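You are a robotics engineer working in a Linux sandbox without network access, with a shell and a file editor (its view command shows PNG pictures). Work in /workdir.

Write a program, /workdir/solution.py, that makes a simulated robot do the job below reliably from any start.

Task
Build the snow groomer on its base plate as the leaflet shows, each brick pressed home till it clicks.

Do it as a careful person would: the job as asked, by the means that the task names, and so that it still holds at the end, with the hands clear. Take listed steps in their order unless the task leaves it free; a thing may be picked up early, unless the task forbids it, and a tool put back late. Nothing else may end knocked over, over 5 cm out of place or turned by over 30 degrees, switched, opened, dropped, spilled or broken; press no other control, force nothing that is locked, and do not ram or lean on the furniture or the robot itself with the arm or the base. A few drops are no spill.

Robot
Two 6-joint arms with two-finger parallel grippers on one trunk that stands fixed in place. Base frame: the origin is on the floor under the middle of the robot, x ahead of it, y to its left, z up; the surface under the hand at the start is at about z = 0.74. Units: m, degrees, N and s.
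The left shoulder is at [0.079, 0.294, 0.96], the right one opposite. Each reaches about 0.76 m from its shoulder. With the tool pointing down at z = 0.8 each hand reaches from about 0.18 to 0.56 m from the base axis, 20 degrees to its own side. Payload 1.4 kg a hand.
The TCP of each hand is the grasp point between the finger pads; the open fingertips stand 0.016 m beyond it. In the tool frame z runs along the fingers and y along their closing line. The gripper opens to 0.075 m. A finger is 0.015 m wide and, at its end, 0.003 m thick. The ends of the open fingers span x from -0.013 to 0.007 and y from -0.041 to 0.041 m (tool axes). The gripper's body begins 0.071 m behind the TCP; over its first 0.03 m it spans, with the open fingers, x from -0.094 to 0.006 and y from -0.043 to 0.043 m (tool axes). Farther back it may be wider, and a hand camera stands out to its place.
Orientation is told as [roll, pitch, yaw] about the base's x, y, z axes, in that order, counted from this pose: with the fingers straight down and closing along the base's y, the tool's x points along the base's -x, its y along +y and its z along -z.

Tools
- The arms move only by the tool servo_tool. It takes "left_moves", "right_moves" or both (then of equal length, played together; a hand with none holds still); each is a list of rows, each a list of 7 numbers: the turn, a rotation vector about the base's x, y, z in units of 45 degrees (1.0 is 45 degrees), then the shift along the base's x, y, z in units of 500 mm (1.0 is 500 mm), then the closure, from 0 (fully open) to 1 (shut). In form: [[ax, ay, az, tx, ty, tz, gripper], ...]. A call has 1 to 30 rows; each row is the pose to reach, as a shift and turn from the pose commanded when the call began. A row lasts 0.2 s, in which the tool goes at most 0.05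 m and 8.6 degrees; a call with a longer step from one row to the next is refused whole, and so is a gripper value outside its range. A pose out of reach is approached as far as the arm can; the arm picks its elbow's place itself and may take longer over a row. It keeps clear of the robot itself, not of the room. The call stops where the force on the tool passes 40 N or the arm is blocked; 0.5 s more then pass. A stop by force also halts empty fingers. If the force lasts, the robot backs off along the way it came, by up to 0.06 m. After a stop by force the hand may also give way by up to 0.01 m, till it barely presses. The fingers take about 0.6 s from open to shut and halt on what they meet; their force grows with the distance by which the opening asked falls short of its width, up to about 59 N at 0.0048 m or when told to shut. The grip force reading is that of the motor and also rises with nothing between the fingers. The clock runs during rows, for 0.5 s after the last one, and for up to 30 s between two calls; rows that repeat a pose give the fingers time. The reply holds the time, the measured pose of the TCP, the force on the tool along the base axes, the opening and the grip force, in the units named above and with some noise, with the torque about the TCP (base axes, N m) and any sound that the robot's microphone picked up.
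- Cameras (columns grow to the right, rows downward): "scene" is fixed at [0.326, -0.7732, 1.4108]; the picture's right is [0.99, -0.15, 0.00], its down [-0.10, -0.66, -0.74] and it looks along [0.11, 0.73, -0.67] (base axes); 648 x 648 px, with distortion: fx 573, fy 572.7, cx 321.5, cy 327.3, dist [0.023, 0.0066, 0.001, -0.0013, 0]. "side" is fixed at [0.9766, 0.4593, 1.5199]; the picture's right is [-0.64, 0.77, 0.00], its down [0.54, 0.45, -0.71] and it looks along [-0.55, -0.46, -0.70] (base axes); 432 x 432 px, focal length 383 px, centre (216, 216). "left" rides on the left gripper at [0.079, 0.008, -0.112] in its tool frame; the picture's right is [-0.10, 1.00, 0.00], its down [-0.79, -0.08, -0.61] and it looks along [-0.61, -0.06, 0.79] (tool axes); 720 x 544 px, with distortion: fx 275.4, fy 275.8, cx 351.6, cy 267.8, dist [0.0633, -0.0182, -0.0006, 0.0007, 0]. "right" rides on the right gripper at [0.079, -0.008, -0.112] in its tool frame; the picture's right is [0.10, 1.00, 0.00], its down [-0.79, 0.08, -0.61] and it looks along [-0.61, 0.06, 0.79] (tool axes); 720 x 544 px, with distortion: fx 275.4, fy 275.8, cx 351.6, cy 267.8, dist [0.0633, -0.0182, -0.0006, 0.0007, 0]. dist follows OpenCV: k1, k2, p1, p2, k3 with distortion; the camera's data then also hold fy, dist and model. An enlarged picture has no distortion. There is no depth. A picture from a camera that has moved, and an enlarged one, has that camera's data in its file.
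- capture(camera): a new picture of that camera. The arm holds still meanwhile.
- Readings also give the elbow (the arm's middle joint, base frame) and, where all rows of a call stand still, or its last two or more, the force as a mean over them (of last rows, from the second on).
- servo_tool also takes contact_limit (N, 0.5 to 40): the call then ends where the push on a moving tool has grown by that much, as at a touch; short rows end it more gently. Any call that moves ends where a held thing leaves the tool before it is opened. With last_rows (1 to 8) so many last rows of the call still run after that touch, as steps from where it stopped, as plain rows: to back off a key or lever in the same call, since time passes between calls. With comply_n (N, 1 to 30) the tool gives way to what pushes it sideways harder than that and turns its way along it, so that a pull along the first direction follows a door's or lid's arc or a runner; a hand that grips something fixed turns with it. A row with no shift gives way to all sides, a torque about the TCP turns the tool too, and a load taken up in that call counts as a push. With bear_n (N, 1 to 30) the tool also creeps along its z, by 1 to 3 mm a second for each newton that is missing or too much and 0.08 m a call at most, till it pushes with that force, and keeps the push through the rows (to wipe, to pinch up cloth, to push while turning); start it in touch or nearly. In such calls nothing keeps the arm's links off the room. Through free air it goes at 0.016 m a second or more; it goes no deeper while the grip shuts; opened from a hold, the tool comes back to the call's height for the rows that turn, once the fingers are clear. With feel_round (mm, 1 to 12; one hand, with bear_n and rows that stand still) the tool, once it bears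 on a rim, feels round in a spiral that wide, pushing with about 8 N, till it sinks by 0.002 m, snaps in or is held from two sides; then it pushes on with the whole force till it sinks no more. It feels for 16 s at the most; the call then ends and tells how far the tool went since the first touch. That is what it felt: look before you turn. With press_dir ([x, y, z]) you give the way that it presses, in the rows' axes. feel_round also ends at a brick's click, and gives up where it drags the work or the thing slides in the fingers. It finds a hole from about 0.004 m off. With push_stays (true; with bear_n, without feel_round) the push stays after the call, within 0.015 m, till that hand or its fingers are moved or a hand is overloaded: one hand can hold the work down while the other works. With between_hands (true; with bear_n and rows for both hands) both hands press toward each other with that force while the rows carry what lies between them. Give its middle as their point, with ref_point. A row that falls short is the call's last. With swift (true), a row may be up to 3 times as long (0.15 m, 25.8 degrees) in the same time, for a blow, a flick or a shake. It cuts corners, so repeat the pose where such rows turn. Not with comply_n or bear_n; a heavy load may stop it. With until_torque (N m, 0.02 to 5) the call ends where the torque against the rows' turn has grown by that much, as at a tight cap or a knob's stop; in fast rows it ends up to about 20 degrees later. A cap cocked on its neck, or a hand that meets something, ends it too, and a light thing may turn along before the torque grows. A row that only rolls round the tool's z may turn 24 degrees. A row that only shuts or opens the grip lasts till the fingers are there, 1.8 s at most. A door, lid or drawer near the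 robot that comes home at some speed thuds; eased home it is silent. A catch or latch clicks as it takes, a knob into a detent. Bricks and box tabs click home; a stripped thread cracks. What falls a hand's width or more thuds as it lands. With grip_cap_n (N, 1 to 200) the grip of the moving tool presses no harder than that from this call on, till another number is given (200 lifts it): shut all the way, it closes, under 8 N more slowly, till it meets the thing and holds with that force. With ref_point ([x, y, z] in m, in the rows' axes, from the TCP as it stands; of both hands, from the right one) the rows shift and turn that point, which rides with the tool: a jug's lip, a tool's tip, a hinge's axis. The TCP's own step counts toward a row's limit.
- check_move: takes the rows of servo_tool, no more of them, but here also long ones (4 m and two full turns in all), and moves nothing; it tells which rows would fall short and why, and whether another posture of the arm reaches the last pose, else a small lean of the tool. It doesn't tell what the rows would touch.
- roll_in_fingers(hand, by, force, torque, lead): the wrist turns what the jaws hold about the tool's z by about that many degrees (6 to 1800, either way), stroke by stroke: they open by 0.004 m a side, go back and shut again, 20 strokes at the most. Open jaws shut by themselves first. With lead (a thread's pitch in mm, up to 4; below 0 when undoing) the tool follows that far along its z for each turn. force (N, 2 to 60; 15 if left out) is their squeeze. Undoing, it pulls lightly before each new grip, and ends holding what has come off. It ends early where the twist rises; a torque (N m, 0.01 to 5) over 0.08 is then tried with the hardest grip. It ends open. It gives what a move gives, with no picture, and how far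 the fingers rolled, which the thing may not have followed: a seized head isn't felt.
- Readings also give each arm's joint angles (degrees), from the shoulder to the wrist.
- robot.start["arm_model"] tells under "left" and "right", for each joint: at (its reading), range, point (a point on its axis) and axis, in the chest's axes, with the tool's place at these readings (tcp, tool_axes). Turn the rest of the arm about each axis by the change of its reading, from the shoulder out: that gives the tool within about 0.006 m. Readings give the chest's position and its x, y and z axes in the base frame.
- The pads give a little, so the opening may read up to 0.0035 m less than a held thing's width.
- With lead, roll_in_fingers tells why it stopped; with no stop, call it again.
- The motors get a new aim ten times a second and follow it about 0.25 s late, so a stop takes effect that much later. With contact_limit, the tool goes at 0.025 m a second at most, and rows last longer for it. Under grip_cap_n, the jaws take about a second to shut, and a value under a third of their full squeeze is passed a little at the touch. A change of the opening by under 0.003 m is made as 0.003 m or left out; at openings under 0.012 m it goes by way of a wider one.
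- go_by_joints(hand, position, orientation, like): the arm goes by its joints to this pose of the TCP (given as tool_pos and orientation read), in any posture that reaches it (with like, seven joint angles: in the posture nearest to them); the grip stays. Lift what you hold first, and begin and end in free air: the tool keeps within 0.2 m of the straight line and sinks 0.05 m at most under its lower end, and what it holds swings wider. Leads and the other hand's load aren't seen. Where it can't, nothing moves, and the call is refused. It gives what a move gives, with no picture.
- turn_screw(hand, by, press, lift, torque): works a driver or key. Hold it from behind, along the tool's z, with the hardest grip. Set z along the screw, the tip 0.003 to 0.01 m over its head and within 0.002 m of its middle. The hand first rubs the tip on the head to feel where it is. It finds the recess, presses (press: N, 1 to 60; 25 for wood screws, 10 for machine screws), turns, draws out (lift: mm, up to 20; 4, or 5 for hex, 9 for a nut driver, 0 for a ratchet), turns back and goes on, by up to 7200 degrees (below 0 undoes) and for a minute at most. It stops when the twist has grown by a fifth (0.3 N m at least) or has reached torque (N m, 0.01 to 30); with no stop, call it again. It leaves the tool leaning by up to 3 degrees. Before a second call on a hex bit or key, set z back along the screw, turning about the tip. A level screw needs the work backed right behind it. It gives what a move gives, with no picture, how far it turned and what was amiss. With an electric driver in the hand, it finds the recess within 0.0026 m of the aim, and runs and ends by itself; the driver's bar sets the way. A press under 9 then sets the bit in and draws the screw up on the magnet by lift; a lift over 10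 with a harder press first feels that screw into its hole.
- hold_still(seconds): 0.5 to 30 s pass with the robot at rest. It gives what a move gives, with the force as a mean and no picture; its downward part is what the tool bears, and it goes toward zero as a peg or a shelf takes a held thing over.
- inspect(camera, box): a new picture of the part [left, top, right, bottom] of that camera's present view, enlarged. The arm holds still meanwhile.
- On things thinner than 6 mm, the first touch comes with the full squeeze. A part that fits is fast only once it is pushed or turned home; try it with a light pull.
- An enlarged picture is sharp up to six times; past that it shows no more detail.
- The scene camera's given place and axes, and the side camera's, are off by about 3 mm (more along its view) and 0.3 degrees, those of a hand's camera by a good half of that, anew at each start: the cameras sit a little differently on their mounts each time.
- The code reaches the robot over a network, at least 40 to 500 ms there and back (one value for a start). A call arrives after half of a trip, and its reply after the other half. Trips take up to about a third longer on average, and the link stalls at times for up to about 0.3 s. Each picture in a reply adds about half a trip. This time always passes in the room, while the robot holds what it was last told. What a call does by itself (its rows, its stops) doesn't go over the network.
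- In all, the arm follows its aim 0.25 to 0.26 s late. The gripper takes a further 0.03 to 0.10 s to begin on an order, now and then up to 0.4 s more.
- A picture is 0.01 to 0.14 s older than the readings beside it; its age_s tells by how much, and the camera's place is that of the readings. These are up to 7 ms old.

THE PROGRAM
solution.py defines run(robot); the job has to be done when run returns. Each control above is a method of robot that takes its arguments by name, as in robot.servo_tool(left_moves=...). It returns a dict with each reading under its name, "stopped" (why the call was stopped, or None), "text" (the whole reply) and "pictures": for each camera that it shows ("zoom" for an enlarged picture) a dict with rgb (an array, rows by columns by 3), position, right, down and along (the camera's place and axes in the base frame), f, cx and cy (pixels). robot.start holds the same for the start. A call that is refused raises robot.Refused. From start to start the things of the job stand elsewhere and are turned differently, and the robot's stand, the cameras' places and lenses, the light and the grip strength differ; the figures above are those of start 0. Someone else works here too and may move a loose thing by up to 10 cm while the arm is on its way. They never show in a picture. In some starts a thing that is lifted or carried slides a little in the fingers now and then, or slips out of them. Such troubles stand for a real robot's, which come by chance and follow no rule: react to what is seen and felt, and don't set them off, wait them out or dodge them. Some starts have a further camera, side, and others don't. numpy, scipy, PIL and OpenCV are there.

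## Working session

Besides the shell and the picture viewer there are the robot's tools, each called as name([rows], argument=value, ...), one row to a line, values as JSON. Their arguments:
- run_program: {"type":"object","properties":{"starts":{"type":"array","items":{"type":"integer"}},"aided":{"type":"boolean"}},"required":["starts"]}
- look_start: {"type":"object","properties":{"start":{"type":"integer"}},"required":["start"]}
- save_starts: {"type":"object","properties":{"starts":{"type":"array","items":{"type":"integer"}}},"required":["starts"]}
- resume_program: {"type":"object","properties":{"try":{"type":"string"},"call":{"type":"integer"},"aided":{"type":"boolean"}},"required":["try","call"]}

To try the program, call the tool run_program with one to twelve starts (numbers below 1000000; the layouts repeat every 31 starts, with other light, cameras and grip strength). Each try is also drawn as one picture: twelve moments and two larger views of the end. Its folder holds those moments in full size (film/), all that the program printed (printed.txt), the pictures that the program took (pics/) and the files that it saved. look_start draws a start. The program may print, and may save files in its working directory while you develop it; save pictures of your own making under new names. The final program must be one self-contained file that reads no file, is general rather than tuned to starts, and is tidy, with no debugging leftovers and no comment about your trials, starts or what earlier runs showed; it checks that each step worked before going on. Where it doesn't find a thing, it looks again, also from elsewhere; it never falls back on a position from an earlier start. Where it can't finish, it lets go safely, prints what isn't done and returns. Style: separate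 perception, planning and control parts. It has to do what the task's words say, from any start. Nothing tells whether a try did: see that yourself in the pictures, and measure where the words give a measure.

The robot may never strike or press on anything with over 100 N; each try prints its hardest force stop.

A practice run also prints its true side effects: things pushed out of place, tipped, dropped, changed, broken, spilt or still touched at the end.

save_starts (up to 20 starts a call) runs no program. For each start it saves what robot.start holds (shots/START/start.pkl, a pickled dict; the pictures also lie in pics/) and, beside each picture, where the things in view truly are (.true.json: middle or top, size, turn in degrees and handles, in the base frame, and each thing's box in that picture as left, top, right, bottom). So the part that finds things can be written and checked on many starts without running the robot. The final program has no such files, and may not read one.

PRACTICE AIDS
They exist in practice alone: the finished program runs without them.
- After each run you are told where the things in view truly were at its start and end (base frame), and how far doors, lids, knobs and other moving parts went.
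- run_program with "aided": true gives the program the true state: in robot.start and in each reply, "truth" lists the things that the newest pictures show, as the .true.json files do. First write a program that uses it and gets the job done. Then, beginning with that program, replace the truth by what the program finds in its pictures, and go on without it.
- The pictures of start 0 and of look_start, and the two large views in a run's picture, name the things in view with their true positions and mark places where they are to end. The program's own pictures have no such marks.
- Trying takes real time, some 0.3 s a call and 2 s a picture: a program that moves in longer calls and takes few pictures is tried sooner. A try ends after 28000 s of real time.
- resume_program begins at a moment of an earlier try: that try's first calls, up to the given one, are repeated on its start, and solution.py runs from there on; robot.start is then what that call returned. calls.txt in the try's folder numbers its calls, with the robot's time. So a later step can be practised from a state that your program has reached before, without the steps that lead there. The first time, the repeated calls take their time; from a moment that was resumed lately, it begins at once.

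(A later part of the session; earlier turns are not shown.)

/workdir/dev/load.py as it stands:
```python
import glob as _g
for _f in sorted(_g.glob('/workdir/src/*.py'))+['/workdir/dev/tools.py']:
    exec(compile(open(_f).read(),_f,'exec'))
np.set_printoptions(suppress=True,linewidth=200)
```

```bash
cd /workdir
awk '$2>=480 && $2<=860' runs/057_start240/calls.txt | awk '{printf "%s:%s:%s  ", $1,$2,substr($4,1,4) substr($5,1,10)} END{print ""}' | cut -c1-6000; ls runs/057_start240/pics | sed -n '1,12p'; cat dev/pics.py
```

```text
280:481.8:serv  281:483.1:serv  282:484.3:serv  283:485.2:serv  284:485.3:insp  285:491.2:serv  286:491.3:insp  287:499.3:serv  288:502.4:serv  289:502.5:capt  290:502.8:insp  291:505.1:insp  292:508.3:insp  293:514.6:serv  294:520.1:serv  295:520.3:insp  296:521.5:serv  297:521.6:insp  298:523.8:serv  299:525.3:serv  300:526.4:serv  301:527.2:serv  302:527.4:insp  303:530.5:serv  304:530.6:insp  305:532.9:serv  306:534.9:serv  307:536.0:serv  308:537.2:serv  309:538.1:serv  310:543.9:serv  311:549.4:serv  312:549.6:insp  313:550.8:serv  314:551.0:insp  315:553.1:serv  316:554.7:serv  317:555.9:serv  318:556.8:serv  319:556.9:insp  320:561.2:serv  321:561.4:insp  322:564.3:serv  323:564.5:insp  324:566.8:serv  325:566.9:insp  326:568.3:serv  327:568.5:insp  328:570.2:serv  329:570.4:insp  330:573.0:serv  331:574.9:serv  332:576.7:serv  333:578.6:serv  334:579.9:serv  335:580.7:serv  336:582.0:serv  337:582.8:serv  338:583.0:insp  339:589.5:serv  340:589.7:capt  341:592.4:serv  342:594.8:serv  343:595.0:capt  344:597.6:serv  345:597.8:capt  346:598.1:capt  347:598.4:insp  348:605.0:serv  349:605.1:capt  350:608.4:serv  351:608.5:capt  352:608.8:insp  353:614.5:serv  354:614.6:capt  355:617.5:serv  356:621.4:serv  357:621.5:capt  358:624.8:serv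  359:624.9:capt  360:625.3:insp  361:630.8:serv  362:631.0:capt  363:633.8:serv  364:637.1:serv  365:637.2:capt  366:640.1:serv  367:640.2:capt  368:642.9:serv  369:643.0:capt  370:645.5:serv  371:648.8:serv  372:648.9:capt  373:651.5:serv  374:651.7:capt  375:654.3:serv  376:654.5:capt  377:654.8:insp  378:660.4:serv  379:665.0:serv  380:665.2:capt  381:668.8:serv  382:669.0:capt  383:672.5:serv  384:672.6:capt  385:676.5:serv  386:681.2:serv  387:681.3:capt  388:681.6:insp  389:687.7:serv  390:687.9:capt  391:688.2:insp  392:694.2:serv  393:694.3:capt  394:698.8:serv  395:698.9:capt  396:701.6:serv  397:704.1:serv  398:704.2:capt  399:706.9:serv  400:707.0:capt  401:707.4:capt  402:707.7:insp  403:714.9:serv  404:715.0:capt  405:718.3:serv  406:718.5:capt  407:718.8:insp  408:724.3:serv  409:724.4:capt  410:727.2:serv  411:731.1:serv  412:731.3:capt  413:734.5:serv  414:734.7:capt  415:735.0:insp  416:740.5:serv  417:740.6:capt  418:743.5:serv  419:746.8:serv  420:746.9:capt  421:749.6:serv  422:749.7:capt  423:752.4:serv  424:752.5:capt  425:752.9:insp  426:758.8:serv  427:762.1:serv  428:762.2:capt  429:765.1:serv  430:765.2:capt  431:767.9:serv  432:768.0:capt  433:770.5:serv  434:775.2:serv  435:775.4:capt  436:775.7:insp  437:781.8:serv  438:781.9:capt  439:782.3:insp  440:788.2:serv  441:788.4:capt  442:792.2:serv  443:796.9:serv  444:797.0:capt  445:800.9:serv  446:801.0:capt  447:804.5:serv  448:804.6:capt  449:808.7:serv  450:813.4:serv  451:813.6:insp  452:815.0:serv  453:815.1:insp  454:817.4:serv  455:818.9:serv  456:820.0:serv  457:820.8:serv  458:821.0:insp  459:826.4:serv  460:826.6:insp  461:828.9:serv  462:830.9:serv  463:832.0:serv  464:833.2:serv  465:837.7:serv  466:837.9:capt  467:840.5:serv  468:843.0:serv  469:843.1:capt  470:843.5:insp  471:849.2:serv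  472:849.4:capt  473:849.7:capt  474:853.7:serv  475:853.8:capt  476:857.1:serv  477:857.2:capt  478:857.5:insp  
000_left.json
000_left.png
000_right.json
000_right.png
000_scene.json
000_scene.png
000_side.json
000_side.png
004_right.json
004_right.png
005_zoom.json
005_zoom.png
import sys
exec(open('/workdir/dev/load.py').read()); import pickle; exec(open('/workdir/dev/logs.py').read())
L=load_log(sys.argv[1]); ims=[]
for i in map(int,sys.argv[2:]):
    while not (L[i][0] in('capture','inspect') and L[i][2].get('pictures')): i+=1
    c=list(L[i][2]['pictures'])[0]
    im=cv2.imread(pic_path(L,i,c)); im=cv2.resize(im,(440,332)); cv2.putText(im,str(i),(5,25),0,0.8,(0,255,255),2); ims.append(im)
while len(ims)%3: ims.append(0*ims[0])
cv2.imwrite('/tmp/m.png',np.vstack([np.hstack(ims[i:i+3]) for i in range(0,len(ims),3)]))
```

```bash
cd /workdir; cat src/j_job.py
```

```text
# ======================================================================================
# The job
# ======================================================================================

class Job:
    PATIENCE = 16       # mishaps before it gives up

    def __init__(self, robot):
        link = Link(robot)
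        self.world = World()
        self.hands = [Hand(link, name, self.world) for name in ("right", "left")]
        self.fixed = [Camera(link, name) for name in ("scene", "side") if name in robot.start["pictures"]]
        self.planner = Planner([hand.model for hand in self.hands], self.world)
        self.active = self.hands[0]
        self.given_up = 0       # clicks that are missing in spite of pressing
        self.pops_seen = 0      # pops that have been seen to
        self.steps = collections.Counter()      # by the number of bricks that were built when they were taken

    def use(self, hand):
        """Gives the table to one hand, or to none."""
        for other in self.hands:
            if other is not hand:
                other.park()
        self.active = hand or self.active
        return hand

    def calibrate(self):
        """Each hand looks at the plate from several postures, which tells where it truly is for given readings."""
        world, sightings = self.world, []

        def sight(hand, pose, wides):
            hand.go(pose, 0.06)
            wides.append(hand.look())
            found = find_plate(hand, wides[-1], world)
            if found:
                plate, view = found
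                sightings.append(Sighting(hand.model, view.q, view.read, inv(view.pose) @ plate))
                world.plate = calibrate(sightings)
                world.table = world.plate[2, 3]
            return found

        views = [camera.lens for camera in self.fixed]
        for hand in self.hands:
            self.use(hand)
            wides, inward = [], -np.sign(hand.model.base[1])
            if not any(sight(hand, stance(hand.model, inward * azimuth, radius, 0.3, 25), wides)
                       for azimuth, radius in ((0, 0.22), (20, 0.3), (35, 0.36), (-15, 0.36))):
                raise Mishap(f"the {hand} finds no base plate")
            for pose in calibration_poses(hand.model, world.plate, 5):
                sight(hand, pose, wides)
            hand.model.tips = find_fingertips(wides, hand.model.mount, hand.opening)
            world.plate = calibrate(sightings)
            hand.model.leeway = np.array([0.03, 0.03, 0.01, 0.02, 0.02, 0.2])
            self.look_round(hand, stance(hand.model, 0, 0.22, 0.32, 22), own_side=True)
            views += map(hand.placed, wides)
        if scatter(sightings, world.plate) > 0.005:
            raise Mishap("the sightings of the base plate don't agree")
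        return views

    def compare_shades(self, views):
        """Glare and shadows mislead in any one view, so black, grey and white are told apart over many."""
        for view in views:
            for brick, shade in shades_in(view, self.world.lookalikes(), self.world.table).items():
                brick.shades.append(shade)
        self.world.name_by_shade()

    def look_round(self, camera, pose=None, own_side=False):
        """Brings the world up to date with what one camera sees."""
        world = self.world
        self.use(None if pose is None else camera)
        if pose is not None:
            camera.go(pose, 0.04)
        wide = camera.look()
        colours = Colours(wide, world.table)
        world.mat.add(wide, colours, world.table)
        if world.plate_lost:
            found = find_plate(camera, wide, world)
            if not found:
                return
            world.plate, world.plate_lost, self.planner.site = world.level(found[0]), False, None
        world.loose[:] = [brick for brick in world.loose if not is_gone(wide, colours, brick.shape, brick.pose)]
        finds = find_bricks(camera, wide, colours, world, lambda spot: not own_side or spot[1] * camera.model.base[1] > -0.005)
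        world.add(finds)

    def take_stock(self):
        """Looks from one place after another till the plate and all bricks that are still needed are found."""
        hands = sorted(self.hands, key=lambda hand: hand is not self.active)
        places = [(hand, stance(hand.model, 0, 0.22, 0.32, 22)) for hand in hands] + [(camera, None) for camera in self.fixed]
        places += [(hand, stance(hand.model, -np.sign(hand.model.base[1]) * azimuth, radius, height, tilt))
                   for radius, height, tilt in ((0.38, 0.24, 35), (0.24, 0.18, 5), (0.48, 0.16, 40))
                   for hand in hands for azimuth in (25, -5, -30)]
        for camera, pose in places:
            self.look_round(camera, pose)
            if not self.world.plate_lost and not self.world.missing():
                return

    def by_nearness(self, point):
        return sorted(self.hands, key=lambda hand: np.linalg.norm(point[:2] - hand.model.base))

    def face(self, hand, point):
        """Takes a hand to where it has a close view of that point."""
        x, y = point[:2] - hand.model.base
        radius = np.hypot(x, y)
        tilt = np.interp(radius, (0.42, 0.6), (0, 40))
        self.use(hand).set_opening(OPEN)
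        hand.go(stance(hand.model, np.degrees(np.arctan2(y, x)), np.clip(radius - 0.05 - 0.00175 * tilt, 0.2, 0.58), 0.11, tilt))

    def seek_dropped(self):
        """Looks for a brick that got away near where it last was, if need be from the other side as well."""
        world = self.world
        brick = world.dropped.pop()
        point = brick.pose[:3, 3]
        for hand in self.by_nearness(point):
            if np.linalg.norm(point[:2] - hand.model.base) > 0.8:
                break
            self.face(hand, point)
            for opening, reach in ((OPEN, 0.04), (OPEN, 0.1), (0, 0.06)):      # a finger may be hiding it
                hand.grip(opening)
                view = hand.look(point + box_points((-reach, -reach, -0.04), (reach, reach, 0)), 200)
                for find in find_strays(view, brick.shape, brick.pose, world):
                    world.place(brick, find.pose)
                    world.loose.append(brick)
                    return

    def hand_for(self, hold):
        return self.use(next(hand for hand in self.hands if hand.model is hold.arm))

    def carry_out(self, step):
        hand, grasp = self.hand_for(step.hold), step.hold.grasp
        if step.brick is None:
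            hand.drag(grasp, step.goal)
        elif not grasp.width:
            hand.rake(step.brick, grasp, step.goal)
        elif step.seat:
            hand.pick(step.brick, grasp)
            Insertion(hand, step.seat, step.goal).run()
        else:
            if step.brick.toppled:
                self.planner.shun(step)     # should it fall back, another way is tried
            hand.pick(step.brick, grasp)
            self.put(hand, step.goal)

    def put(self, hand, goal):
        try:
            hand.put(goal)
        except Mishap:
            if hand.load:
                self.planner.bad_spots = np.r_[self.planner.bad_spots, [goal[:3, 3]]]
            raise

    def set_aside(self, hand):
        load = hand.load
        grasp = replace(load.grasp, pose=inv(load.held), approach=inv(load.held))
        load.brick.pose = shifted(load.brick.pose, (hand.pose - load.brick.pose)[:3, 3] * [1, 1, 0])
        step = self.planner.set_aside(load.brick, Hold(0, hand.model, grasp))
        if not step:
            raise Mishap(f"there is no room for the {load.brick.shape}")
        self.put(self.use(hand), step.goal)

    def press_home(self):
        """Presses on the newest brick, and on the others if it may be one of them, till no click is missing.

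        Clicks that it has given up on are left till the last brick is built."""
        built, link = self.world.built, self.active.link
        link.at_most_home(len(built))
        self.given_up = min(self.given_up, self.active.unclicked)
        allowed = self.given_up if self.world.to_build() else 0
        any_of_them = link.pops > self.pops_seen or allowed < self.given_up
        for seat in built[::-1] if any_of_them else built[-1:]:
            if self.active.unclicked <= allowed:
                break
            for hold in self.planner.tamps(seat)[:5 if seat is built[-1] else 2]:
                if self.active.unclicked > allowed:
                    self.hand_for(hold).tamp(hold.grasp)
            if self.active.unclicked > self.given_up and seat is built[-1]:
                self.active.check_seat(seat)
        if link.deaf and self.active.unclicked > self.given_up:
            link.presume_click()
        self.given_up, self.pops_seen, link.deaf = max(self.active.unclicked, 0), link.pops, False

    def look_closer(self):
        """Makes sure of where the bricks for the next seat are; from afar they may seem out of reach."""
        for brick in [b for b in self.world.loose if b.shape is self.world.to_build()[0].shape]:
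            hand = self.by_nearness(brick.pose[:3, 3])[0]
            self.face(hand, brick.pose[:3, 3])
            hand.locate_brick(brick, brick.pose, 0.02)

    def recover(self, doubt):
        """Frees the hands and makes sure of where things are."""
        world = self.world
        if world.plate_lost:
            self.take_stock()
        for hand in self.hands:
            if hand.load:
                self.set_aside(hand)
        while world.dropped:
            self.seek_dropped()
        if doubt or any(seat.shape in world.missing() for seat in world.to_build()[:1]):
            self.take_stock()

    def plan(self):
        step = self.planner.next_step()
        if step is None:
            self.look_closer()
            step = self.planner.next_step()
        if step is None:
            self.world.loose[:] = [brick for brick in self.world.loose if not brick.astray]
        return step

    def build(self):
        world, doubt, mishaps, dead_ends = self.world, False, 0, 0
        world.disturbed = True
        while self.steps[len(world.built)] < self.PATIENCE + 8:
            self.steps[len(world.built)] += 1
            step = None
            try:
                self.recover(doubt)
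                doubt = False
                self.press_home()
                if not world.to_build():
                    return
                step = self.plan()
                dead_ends = dead_ends + 1 if step is None else 0
                if step is None:
                    raise Mishap("no way on is seen")
                self.carry_out(step)
            except Mishap as mishap:
                print(mishap)
                doubt, mishaps = not isinstance(mishap, Misjudged), mishaps + 1
                if step:
                    self.planner.shun(step)
                if mishaps > self.PATIENCE or dead_ends > 1:
                    return

    def prepare(self):
        for _ in range(3):
            try:
                views = self.calibrate()
                if self.world.missing():
                    self.take_stock()
                self.compare_shades(views)
                return True
            except Mishap as mishap:
                print(mishap)
        return False

    def finish(self):
        """Frees the hands, takes them away and tells what isn't done."""
        for hand in self.hands:
            try:
                if hand.load:
                    hand.lower(raised(hand.pose, self.world.table - (hand.pose @ hand.load.held)[2, 3]), 0)
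                    hand.put_down()
                hand.park()
            except Mishap as mishap:
                print(mishap)
        for seat in self.world.to_build():
            print(f"not done: the {seat.shape} of step {seat.step}")
        for seat in self.world.misplaced:
            print(f"not done: the {seat.shape} of step {seat.step} seems to sit on the wrong studs")
        if self.active.unclicked > 0:
            print(f"not done: {self.active.unclicked} of the bricks on the plate didn't click")

    def run(self):
        if self.prepare():
            self.build()
        self.finish()


def run(robot):
    Job(robot).run()
```

```bash
cd /workdir; cat > dev/pp.py <<'E'
# RUN first last -> /tmp/m.png: the program's own pictures by their file numbers
import sys,glob,cv2,numpy as np,os
run=sys.argv[1]; a,b=int(sys.argv[2]),int(sys.argv[3]); ims=[]
for f in sorted(glob.glob(f'/workdir/runs/{run}/pics/*.png'),key=lambda f:int(os.path.basename(f).split('_')[0])):
    n=int(os.path.basename(f).split('_')[0])
    if a<=n<=b:
        im=cv2.resize(cv2.imread(f),(360,272)); cv2.putText(im,os.path.basename(f)[:-4],(5,22),0,0.7,(0,255,255),2); ims.append(im)
while len(ims)%4: ims.append(0*ims[0])
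cv2.imwrite('/tmp/m.png',np.vstack([np.hstack(ims[i:i+4]) for i in range(0,len(ims),4)]))
E
ls runs/057_start240/pics | grep png | sort -n | sed -n '100,150p' | tr '\n' ' '; awk '$1<=340 && ($4=="capture"||$4=="inspect")' runs/057_start240/calls.txt | wc -l
```

```text
293_zoom.png 295_zoom.png 299_zoom.png 303_zoom.png 307_zoom.png 312_zoom.png 315_zoom.png 317_zoom.png 323_zoom.png 325_zoom.png 329_left.png 330_zoom.png 331_zoom.png 332_zoom.png 335_zoom.png 337_zoom.png 343_zoom.png 345_zoom.png 353_zoom.png 355_zoom.png 361_zoom.png 363_zoom.png 365_zoom.png 367_zoom.png 369_zoom.png 371_zoom.png 380_zoom.png 383_left.png 386_right.png 388_scene.png 389_side.png 390_zoom.png 392_left.png 394_left.png 395_zoom.png 397_left.png 400_right.png 402_right.png 403_zoom.png 406_right.png 409_left.png 411_left.png 413_left.png 416_right.png 418_right.png 420_right.png 421_zoom.png 425_left.png 427_left.png 429_left.png 432_right.png 123
```

```bash
cd /workdir; sed -n 1,330p src/i_work.py
```

```text
# ======================================================================================
# Control: taking, setting down and pressing home
# ======================================================================================

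FIRM, HARD, HARDEST = (18, 30), (36,), (46,)    # steps of a push, N; the robot's own limit cuts the last one short


def step_against(miss):
    """The step that makes up for a miss across the arm. A small one wouldn't get through the play of the joints."""
    return -np.sign(miss) * max(0.85 * abs(miss), 0.0006) * (abs(miss) > 0.00035)


@dataclass
class Load:
    brick: Brick
    grasp: Grasp
    seeming: np.ndarray     # the brick's pose in the tool's frame as pictures show it
    score: float = 1.0
    seen: bool = True
    amends: np.ndarray = 0.0    # the shift from there to where a touch has shown it to be

    @property
    def held(self):
        return shifted(self.seeming, self.amends)


class Hand(Arm):
    """An arm with its skills. Each looks before it acts, checks the outcome and raises Mishap if that is wrong."""

    def __init__(self, link, name, world):
        super().__init__(link, name)
        self.world, self.load, self.parked = world, None, False

    def hold(self, load):
        self.load, self.world.in_hand = load, load and load.brick

    def mounted(self, view):
        view = super().mounted(view)
        if self.load:
            view.hand_mask |= covered(view, [(self.load.brick.shape, view.tool @ self.load.held)], 0.003)
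        return view

    # ---- getting about

    def checked(self, reply):
        if self.load and ("left the tool" in reply["text"] or self.opening < self.load.grasp.width - 0.006):
            brick = self.load.brick
            brick.pose = self.pose @ self.load.held
            self.world.dropped.append(brick)
            self.hold(None)
            raise Mishap(f"the {brick.shape} slipped out of the {self}")
        return reply

    def go(self, goal, over=0.012):
        """Goes up, across and down to the goal, clear of all known things."""
        points = hand_points(0.03, OPEN)
        if self.load:
            shape = self.load.brick.shape
            points = np.r_[points, apply(self.load.held, np.r_[footing(shape), shape.outline])]
        self.parked = False
        poses = route(self.model, self.pose, goal, points, self.world, over)
        if self.checked(self.move(*poses, row_shift=0.026 if self.load else self.ROW_SHIFT))["stopped"]:
            raise Mishap(f"the {self} was stopped on its way")

    def park(self):
        if not self.parked:
            self.go(stance(self.model, 25 * np.sign(self.model.base[1]), 0.24, 0.26, 15), 0.04)
            self.parked = True

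    def rise(self, height):
        """Goes straight up. What is left of a push takes up part of the way, so it goes on till it is there."""
        goal = within_reach(self.model, raised(self.pose, height))
        for _ in range(5):
            self.checked(self.move(goal, row_shift=0.015))
            if (goal - self.pose)[2, 3] < 0.003:
                break

    def ease(self, point):
        """Takes a push through that point off, down to a light touch."""
        for _ in range(3):
            self.checked(self.lean(self.pushing(3, point)))
            if self.force[2] < 7:
                break

    def lower(self, goal, short):
        """Goes down to the goal gently; tells whether something held it up by more than `short`."""
        for limit in (10, 18):
            if not self.checked(self.move(goal, row_shift=0.005, contact_limit=limit))["stopped"] or self.force[2] > 6:
                break
        return (self.pose - goal)[2, 3] > short

    # ---- taking

    def aim(self, pose, grasp, locate):
        """Hovers over a thing till a look confirms where it is; returns its pose as this hand sees it."""
        over = 0.016 if grasp.touch else 0.028
        self.set_opening(grasp.opening)
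        self.go(raised(pose @ grasp.approach, over + 0.008))
        for span in (0.016, 0.005, 0.004):
            pose = locate(pose, span)
            if reach_margin(self.model, pose @ grasp.approach) < 0.5:
                raise Misjudged(f"the {self} doesn't reach far enough")
            hover = raised(pose @ grasp.approach, over)
            if span < 0.01 and np.linalg.norm((hover - self.pose)[:2, 3]) < 0.003:
                break
            self.move(hover)
        return pose

    def straddle(self, pose, grasp, locate):
        """Sets the fingertips down on the face beside two rows of studs; returns the thing's pose then.

        They push only once the studs are between them, since a push on its rim would tip a brick over."""
        rest, over = pose, STUD_HEIGHT + 0.003
        self.move(raised(pose @ grasp.approach, over), row_shift=0.005)
        for _ in range(14):
            pose = locate(slid(rest, pose), 0.004)
            target = slid(rest, pose) @ grasp.approach
            miss, height = (self.pose - target)[:3, 3], (self.pose - pose @ grasp.approach)[2, 3]
            down = (target - self.aimed)[2, 3]
            if height < 0.0031 and abs(miss @ target[:3, 1]) < 0.0025 and np.linalg.norm(miss[:2]) < 0.0035:
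                if grasp.width > PITCH:
                    self.grip(grasp.width + 0.001)
                self.steer(raised(self.aimed, down - 0.0025), row_shift=0.002)
                return slid(rest, pose)
            if height < STUD_HEIGHT + 0.0006:
                self.steer(raised(self.aimed, down + over + 0.001), row_shift=0.004)
            elif abs(miss @ target[:3, 1]) > 0.0011 or np.linalg.norm(miss[:2]) > 0.0022:
                self.move(shifted(raised(target, over), miss * [0.1, 0.1, 0]), row_shift=0.004)
            else:
                self.move(raised(self.pose, 0.0008 - miss[2]), row_shift=0.003)
        self.rise(0.03)
        raise Mishap(f"the {self} doesn't get its fingertips down beside the studs")

    def take(self, pose, grasp, locate):
        """Shuts the fingers on a thing that `locate` finds near this pose; returns its pose in the tool's frame."""
        pose = self.aim(pose, grasp, locate)
        if grasp.touch:
            pose = self.straddle(pose, grasp, locate)
        elif self.lower(pose @ grasp.approach, 0.0045):
            self.rise(0.03)
            raise Mishap(f"the {self} touched something on its way down")
        self.grip(0)
        width = self.opening
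        if not -0.0042 < width - grasp.width < 0.002:
            self.grip(grasp.opening)
            self.rise(0.035)
            raise Mishap(f"the {self} shut at {width * 1000:.0f} mm instead of {grasp.width * 1000:.0f} mm")
        held = inv(self.pose) @ pose @ grasp.approach @ inv(grasp.pose)
        held[1, 3] = inv(grasp.pose)[1, 3]
        return held

    def locate_brick(self, brick, pose, span):
        """Looks for a loose brick within `span` of this pose; returns its pose as this hand sees it."""
        world, shape = self.world, brick.shape
        around = box_points((-1, -1, 0), (1, 1, 0), 3) * (span + 0.004)
        view = self.look((apply(pose, shape.outline)[:, None] + around).reshape(-1, 3), 150)
        pose, score = fit_near(view, shape, pose, span, world.things(brick))
        find = None
        if score < SURE and not brick.astray:
            find = better_fit(view, shape, brick.pose, score, [seat.shape for seat in world.to_build()], world.things(brick))
        if find and find.shape is shape:
            world.place(brick, find.pose)
            raise Misjudged(f"the {shape} lies otherwise than it seemed")
        if find or score < 0.45:
            world.loose.remove(brick)
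            world.dropped += [brick] * bool(brick.astray)
            raise Mishap(f"the {shape} isn't where it was")
        world.place(brick, pose)
        return pose

    def pick(self, brick, grasp):
        held = self.take(brick.pose, grasp, functools.partial(self.locate_brick, brick))
        self.world.loose.remove(brick)
        self.hold(Load(brick, grasp, held))
        self.rise(0.03)
        self.measure_load()

    def measure_load(self):
        """Measures how the brick sits in the fingers. Only a close view tells its distance well."""
        load = self.load
        view = self.look(apply(self.pose @ load.held, load.brick.shape.outline * 1.3))
        seeming, score = fit_held(view, load.brick.shape, load.seeming, load.score)
        load.seen = score > 0.35
        if load.seen:
            load.seeming, load.score = seeming, score

    def look_at_load(self, more):
        """A view of the brick in the fingers and of further points; it is measured anew if it has slid."""
        load = self.load
        view = self.look(np.r_[apply(self.pose @ load.held, load.brick.shape.outline * 1.3), more], 150)
        if not (load.seen and sits_as_before(view, load.brick.shape, load.seeming)):
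            self.measure_load()
        return view

    def rake(self, brick, grasp, goal):
        """Draws a brick over the mat with a light push of the fingertips on a stud; it is then to be looked for."""
        shift = (goal - brick.pose)[:3, 3]
        pose = self.aim(brick.pose, grasp, functools.partial(self.locate_brick, brick))
        self.world.loose.remove(brick)
        self.world.dropped.append(replace(brick, pose=goal))
        self.lower(pose @ grasp.pose, 0)
        self.bear(3, 7)
        self.steer(shifted(self.aimed, shift), row_shift=0.004, bear_n=3, press_dir=(-UP).tolist())
        self.rise(0.035)

    # ---- setting down

    def let_go(self, opening, meanwhile=()):
        """Opens, while the command goes through those given, and rises."""
        self.hold(None)
        self.set_opening(opening)
        if self.play(meanwhile or [self.command])["stopped"]:
            self.grip(opening)
        if self.opening < opening - 0.002:
            self.grip(self.opening)         # fingers that strain against studs would lift the plate
        self.rise(0.042)

    def let_go_pushing(self, opening, point):
        """Opens as a firm push fades. With no push on a brick, the least strain in the arm would prise it off."""
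        for _ in range(2):
            if not 9 < self.force[2] < 19:
                self.press(12, point)
        free = raised(self.read, 0.00012 * max(self.force[2], 0))
        self.let_go(opening, self.rows_through([free] * 3, self.ROW_SHIFT))

    def put_down(self):
        load = self.load
        self.checked(self.bear(4, 7))
        falls = load.brick.toppled      # and has to be looked for once it has come to rest
        self.world.place(load.brick, self.pose @ load.held)
        (self.world.dropped if falls else self.world.loose).append(load.brick)
        self.let_go(load.grasp.opening)

    def put(self, goal):
        self.go(raised(goal, 0.03) @ inv(self.load.held))
        self.measure_load()
        if self.lower(goal @ inv(self.load.held), 0.01):
            self.rise(0.03)
            raise Mishap(f"something is in the way of the {self.load.brick.shape}")
        self.put_down()

    # ---- the plate

    def locate_plate(self, guesses, span, view=None, others=()):
        world = self.world
        view = view or self.look(apply(guesses[0], BASE_PLATE.corners * 1.2), 300)
        pose, score = fit_model(view, world.model(), guesses, [*others, *world.bricks()], span)
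        world.plate_lost = score < (0.5 if span > 0.004 else 0.35)
        if world.plate_lost:
            raise Mishap("the base plate isn't where it was")
        world.plate = world.level(pose)
        return pose

    def track_plate(self, pose, span):
        return self.locate_plate([pose], 0.6 * span)

    def drag(self, grasp, goal):
        """Slides the plate over the mat by two rows of its studs."""
        world = self.world
        held = self.take(world.plate, grasp, self.track_plate)
        slack = raised(inv(world.plate) @ self.pose @ held, -0.001)
        reply = self.steer(*(plate_path(world.plate, goal, 9)[1:] @ slack @ inv(held)), row_shift=0.012)
        world.plate = world.level(self.pose @ held)
        self.ease(self.pose[:3, 3])
        self.let_go(grasp.opening)
        self.locate_plate([world.plate], 0.008)
        if reply["stopped"]:
            raise Mishap("the base plate didn't slide all the way")

    # ---- the model

    @property
    def unclicked(self):
        return len(self.world.built) - self.link.bricks_home

    def tamp(self, poke):
        """Presses on the model's studs with the fingertips, harder and harder, till no click is missing."""
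        target = self.aim(self.world.plate, poke, self.track_plate) @ poke.pose
        self.move(raised(target, -0.004), row_shift=0.005)
        spot = fingertip(self.pose)
        for force in FIRM + HARD + HARDEST:
            if self.unclicked > 0 and gap(self.pose, target)[0] < 0.008 + 0.0003 * self.force[2]:
                self.press(force, spot)
        self.ease(spot)
        self.rise(0.04)

    def view_model(self):
        """A view of the whole model, and the plate's pose in it."""
        view = self.look(apply(self.world.plate, BASE_PLATE.corners * 1.2), 300)
        return view, self.locate_plate([self.world.plate], 0.009, view)

    def check_studs(self):
        """Notes a new brick that is fast beside its seat. One view may leave that open, so each is checked in two."""
        world, (view, plate) = self.world, self.view_model()
        for seat in world.built[-2:]:
            if off_by_a_stud(view, seat.shape, plate @ seat.pose, world.things(seat, plate)):
                world.misplaced.add(seat)

    def check_seat(self, seat):
        """A brick that hasn't clicked and plainly isn't in its seat counts as loose again."""
        self.grip(OPEN)
        world, (view, plate) = self.world, self.view_model()
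        pose = elsewhere(view, seat.shape, plate @ seat.pose, world.things(seat, plate))
        if pose is not None:
            world.built.remove(seat)
            world.dropped.append(Brick(seat.shape, pose))
            raise Mishap(f"the {seat.shape} isn't in its seat")


class Insertion:
    """Brings the brick in a hand over its place, lines it up by sight and presses it onto the studs."""

    HOVER = STUD_HEIGHT + 0.003
    NEAR, WIDE = 0.003, 0.009       # how far from where it is thought to be the plate is looked for
    TOUCH = 2.0                     # N; under a harder push the brick drags the plate instead of sliding on it
    PAST = 0.0009                   # how far past its place a stroke takes the brick
    AIMS = np.array([0, 0, 0, 6, -6, 0, 10, -10, 0]) / 10000      # how far beside its place, rub by rub
    LANDINGS, LOOKS = 2, 8

    def __init__(self, hand, seat, place):
        self.hand, self.world, self.seat, self.place = hand, hand.world, seat, place
        self.load, self.plate = hand.load, hand.world.plate
        self.rest = self.plate @ place      # the place as it showed while nothing touched the model
        self.touching, self.home_before, self.clicks_before = False, hand.link.bricks_home, hand.link.clicks
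        self.side = 1                       # whether the brick is being rubbed out or in

    @property
    def clicked(self):
```

```bash
cd /workdir; python3 dev/pp.py 057_start240 329 390; sed -n 330,586p src/i_work.py
```

```text
    def clicked(self):
        return self.hand.link.bricks_home > self.home_before

    @property
    def silent(self):
        """Whether no click has come at all; one may have, and another brick have popped."""
        return self.hand.link.clicks == self.clicks_before

    @property
    def brick(self):
        return self.hand.pose @ self.load.held

    @property
    def target(self):
        """The place as it is with the plate flat on the mat, though the brick may be rocking or lifting that."""
        return slid(self.rest, self.plate @ self.place)

    def tool_for(self, shift):
        """The tool's pose with the brick shifted so from its place, in the plate's axes."""
        return self.plate @ shifted(self.place, shift) @ inv(self.load.held)

    def measure(self, span=NEAR):
        """Looks at brick and plate in one picture; returns the brick's pose from its place."""
        reach, rim = (0.045, BASE_PLATE.half) if span == self.NEAR else (0.2, BASE_PLATE.half + 0.02)
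        around = (self.place[:2, 3] + box_points((-reach, -reach), (reach, reach))).clip(-rim, rim)
        view = self.hand.look_at_load(apply(self.plate, np.c_[around, [THIN] * len(around)]))
        if not self.load.seen:
            raise Mishap(f"the {self.seat.shape} doesn't show in the {self.hand} as it should")
        brick, guesses = view.tool @ self.load.held, [self.plate]
        if self.touching:       # the arm bends under a push, and the plate may have gone along with the brick
            bent = (inv(self.plate @ self.place) @ brick)[2, 3] - STUD_HEIGHT
            guesses += [raised(self.plate, bent)] * bool(abs(bent) > 0.0015) + [raised(brick, -0.002) @ inv(self.place)]
        self.plate = self.hand.locate_plate(guesses, span, view, [(self.seat.shape, brick)])
        if not self.touching:
            self.rest = self.plate @ self.place
        return inv(self.plate @ self.place) @ brick

    def measure_in_touch(self):
        try:
            return self.measure()
        except Mishap:
            return self.measure(self.WIDE)

    def measure_unclicked(self):
        """Looks at a brick that has been pushed without a click."""
        error = self.measure_in_touch()
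        self.hand.link.deaf |= bool(error[2, 3] < 0.001)
        return error

    def offset(self, error):
        """How far sideways this pose takes the brick's worst socket from its stud."""
        sockets = self.seat.shape.studs * [1, 1, 0]
        return np.linalg.norm((apply(error, sockets) - sockets)[:, :2], axis=1).max()

    def seems_caught(self, error):
        """Whether the studs' rims seem to have found the sockets, which lets the brick sink a little."""
        return error[2, 3] < 0.0038 and self.offset(error) < 0.001 or error[2, 3] < 0.0044 and self.offset(error) < 0.00045

    def on_studs(self, error):
        return error[2, 3] < 0.0025 and self.offset(error) < 0.001 or error[2, 3] < 0.0034 and self.offset(error) < 0.0006

    def finger_room(self, opening):
        return spare_room(built_before(self.seat), self.place @ inv(self.load.held), self.load.grasp, opening).min()

    def way_in(self):
        """The shift at which the brick is over its neighbours and clear of their walls."""
        blocks, foot = built_before(self.seat), apply(raised(self.place, self.HOVER), footing(self.seat.shape))
        asides = sorted(box_points((-0.003, -0.003), (0.003, 0.003), 0.0029), key=np.linalg.norm)
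        aside = max(asides, key=lambda a: min(blocks.room(foot + np.r_[a, 0]).min().round(4), 0.0028))
        return np.r_[aside, self.HOVER + max(blocks.lift(foot, 0.012), 0)]

    def approach(self):
        hand, shift = self.hand, self.way_in()
        if len(self.world.built) < 2:       # only its end tells a bare plate's rows apart, so the brick mustn't hide that
            hand.go(within_reach(hand.model, self.tool_for(self.place[:3, 3] / 4 + UP * 0.06)))
            self.measure(self.WIDE)
        hand.go(self.tool_for(shift + UP * 0.013))
        self.measure(self.WIDE)
        if self.finger_room(self.load.grasp.release) < -0.0015:
            raise Mishap(f"the {self.seat.shape} sits in the fingers so that they would meet the model")
        for _ in range(3):
            if shift[2] > self.HOVER + 0.004:
                hand.checked(hand.move(self.tool_for(shift + UP * 0.004), row_shift=0.006))
                self.measure()
            if not hand.lower(self.tool_for(np.r_[shift[:2], self.HOVER]), 0.0045):
                return
            hand.rise(0.014)
            self.measure(self.WIDE)
        hand.rise(0.03)
        raise Mishap(f"the {self.seat.shape} touches something on its way in")

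    @property
    def axes(self):
        """The ways out from the arm's base, across the arm, and up."""
        out = unit(np.r_[self.brick[:2, 3] - self.hand.model.base, 0])
        return np.array([out, np.cross(UP, out), UP])

    def amiss(self):
        """How far the brick is from its place, along the axes."""
        return self.axes @ (self.brick - self.plate @ self.place)[:3, 3]

    def lead(self):
        """How far the command is ahead of the brick, along the axes."""
        return self.axes @ (self.hand.aimed @ self.load.held - self.brick)[:3, 3]

    def askew(self):
        """The turn that the brick needs, as far as that is worth stirring the wrist."""
        needed = displacement(self.brick, self.target)[3:]
        tilted = np.linalg.norm(needed[:2]) > np.radians(2.0 if self.touching else 1.0)
        return needed * [0.85 * tilted, 0.85 * tilted, self.offset(upright(0, 0, 0, needed[2])) > 0.0003]

    def nudge(self, shift, by=(0, 0, 0), row_shift=0.004):
        """Shifts the command along the axes and turns it about the brick."""
        hand, held = self.hand, self.load.held
        goal = displaced(hand.aimed @ held, np.r_[shift @ self.axes, by])
        hand.checked(hand.steer(goal @ inv(held), row_shift=row_shift))

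    def line_up(self):
        """Lines the brick up just over its studs."""
        for look in range(1, self.LOOKS + 1):
            self.measure()
            if self.hand.model.margin(self.tool_for(0)) < 0:
                raise Misjudged(f"the {self.hand} doesn't reach the place of the {self.seat.shape}")
            (out, across, height), by = self.amiss(), self.askew()
            if look == self.LOOKS or abs(across) < 0.0006 and abs(out) < 0.002 and not by.any():
                return
            self.nudge([-0.6 * out, step_against(across), 0.5 * (self.HOVER - height)], by)

    def touch_down(self):
        out, _, height = self.amiss()
        self.touching = True
        self.nudge([-0.5 * out, 0, STUD_HEIGHT - height - 0.0018], row_shift=0.0015)

    def gauge(self):
        """Sight tells the distance of the smallest brick poorly, so it is stood on its stud, a little to one side."""
        hand, load, place = self.hand, self.load, self.place
        blocks, tool = built_before(self.seat), place @ inv(load.held)
        foot = apply(raised(place, STUD_HEIGHT), footing(self.seat.shape))
        points = np.r_[foot, apply(raised(tool, STUD_HEIGHT), hand_points(load.grasp.width, load.grasp.width))]
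        asides = [0.003 * way for way in outward(np.arange(12) * np.pi / 6) if abs(way @ tool[:3, 1]) > 0.6]
        self.place = shifted(place, max(asides, key=lambda aside: blocks.room(points + aside + 0.003 * UP).min()))
        self.line_up()
        self.touching, free = True, max(hand.force[2], 0)
        for _ in range(8):
            self.nudge([0, 0, -0.0015], row_shift=0.0015)
            if hand.force[2] > free + 4:
                break
        high = self.measure()[2, 3] - STUD_HEIGHT
        sight = unit((load.held - hand.model.true_mount)[:3, 3])
        if abs(high) < 0.004:
            load.amends = load.amends - sight * high / (hand.pose[:3, :3] @ sight)[2]
        self.place, self.touching = place, False
        hand.rise(0.005)

    def rub(self, aim):
        """Rubs the brick in and out over its place with a light touch, `aim` beside it; ends early if it sinks."""
        aside, by = step_against(self.amiss()[1] - aim), self.askew()
        for _ in range(3):
            out, _, height = self.amiss()
            if self.side * out > self.PAST or self.side * self.lead()[0] > 0.006:
                self.side = -self.side
            lacking = self.TOUCH - self.hand.force[2]
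            down = 0.0004 * lacking + max(height - STUD_HEIGHT - 0.0003, 0) * (lacking > 0)
            stroke = self.side * (self.PAST + 0.0012) - out
            self.nudge(np.clip([stroke, aside, -down], [-0.004, -0.003, -0.0015], [0.004, 0.003, 0.001]), by, 0.0012)
            aside, by = 0, (0, 0, 0)
            if self.amiss()[2] < min(height - 0.0004, 0.0037):
                return

    def push(self, forces):
        for force in forces:
            if not self.clicked:
                self.hand.checked(self.hand.press(force, self.brick[:3, 3]))

    def rock(self):
        """Pushes on each side of the brick in turn, which takes down an edge that still stands up."""
        reach = np.r_[np.minimum(0.65 * self.seat.shape.half, PITCH), 0]
        for side in ([0, 0, 0], [1, 0, 0], [-1, 0, 0], [0, 1, 0], [0, -1, 0]):
            if self.silent:
                self.hand.checked(self.hand.shift_push(HARD[0] - 2, apply(self.brick, side * reach)))

    def press_in(self):
        """Presses the brick down where it is; tells whether it went onto its studs."""
        if abs(self.lead()[0]) > 0.0015:
            self.nudge([-0.8 * self.lead()[0], 0, 0])
        self.push(FIRM + HARD + FIRM[:1])       # a click often comes late, as the push changes
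        if not self.clicked and self.on_studs(self.measure_unclicked()):
            self.rock()
            if not self.silent or self.measure_unclicked()[2, 3] < 0.0036:
                return True
        if not self.clicked:
            self.hand.ease(self.brick[:3, 3])
            self.measure_in_touch()
        return self.clicked     # it may slip onto its studs as the push fades

    def seek(self):
        """Sets the brick down and rubs till it catches, then presses it in; tells whether that worked."""
        self.touch_down()
        near = 0        # for how many looks running the brick has stayed near its place
        for aim in (None, *self.AIMS):
            if aim is not None:
                self.rub(aim)
            error = self.measure_in_touch()
            near = near + 1 if aim is not None and self.offset(error) < 0.001 else 0
            if self.seems_caught(error) or near > 1:
                if self.press_in():
                    return True
                near = 0
        return False

    def comes_off(self):
        """Lifts the brick a little; tells whether it came off the model. If not, it has lifted that too."""
        self.hand.rise(0.007)
        self.measure(self.WIDE)
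        error = self.measure()
        self.touching = error[2, 3] < 0.0038 and self.offset(error) < 0.002
        return not self.touching

    def press_back(self, forces):
        """Presses down a brick that may be holding the model up."""
        self.nudge(self.axes @ (raised(self.target, 0.002) - self.brick)[:3, 3] - self.lead(), row_shift=0.003)
        self.push(forces)

    def engage(self):
        """Gets the brick's sockets onto the studs and pushes it down; tells whether that worked."""
        for _ in range(self.LANDINGS):
            if len(self.seat.shape.studs) == 1:
                self.gauge()
            self.line_up()
            if self.seek():
                return True
            if not self.comes_off():
                self.press_back(FIRM + HARD)
                return True
        return False

    def run(self):
        hand, grasp = self.hand, self.load.grasp
        self.approach()
        try:
            engaged, sure = self.engage(), True
        except Mishap:
            if not (hand.load and self.touching):
                raise
            engaged, sure = True, False     # it may hold on the studs, and lifting it would lift the plate
            self.press_back(FIRM)
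        if not engaged:
            hand.rise(0.04)
            raise Mishap(f"the {self.seat.shape} doesn't go onto its studs")
        self.world.plate = self.world.level(self.brick @ inv(self.place))
        self.world.built.append(self.seat)
        hand.hold(None)
        hand.let_go_pushing(grasp.opening if self.finger_room(grasp.opening) > 0 else grasp.release, self.brick[:3, 3])
        if sure or self.clicked:
            hand.check_studs()
        else:
            hand.check_seat(self.seat)
```

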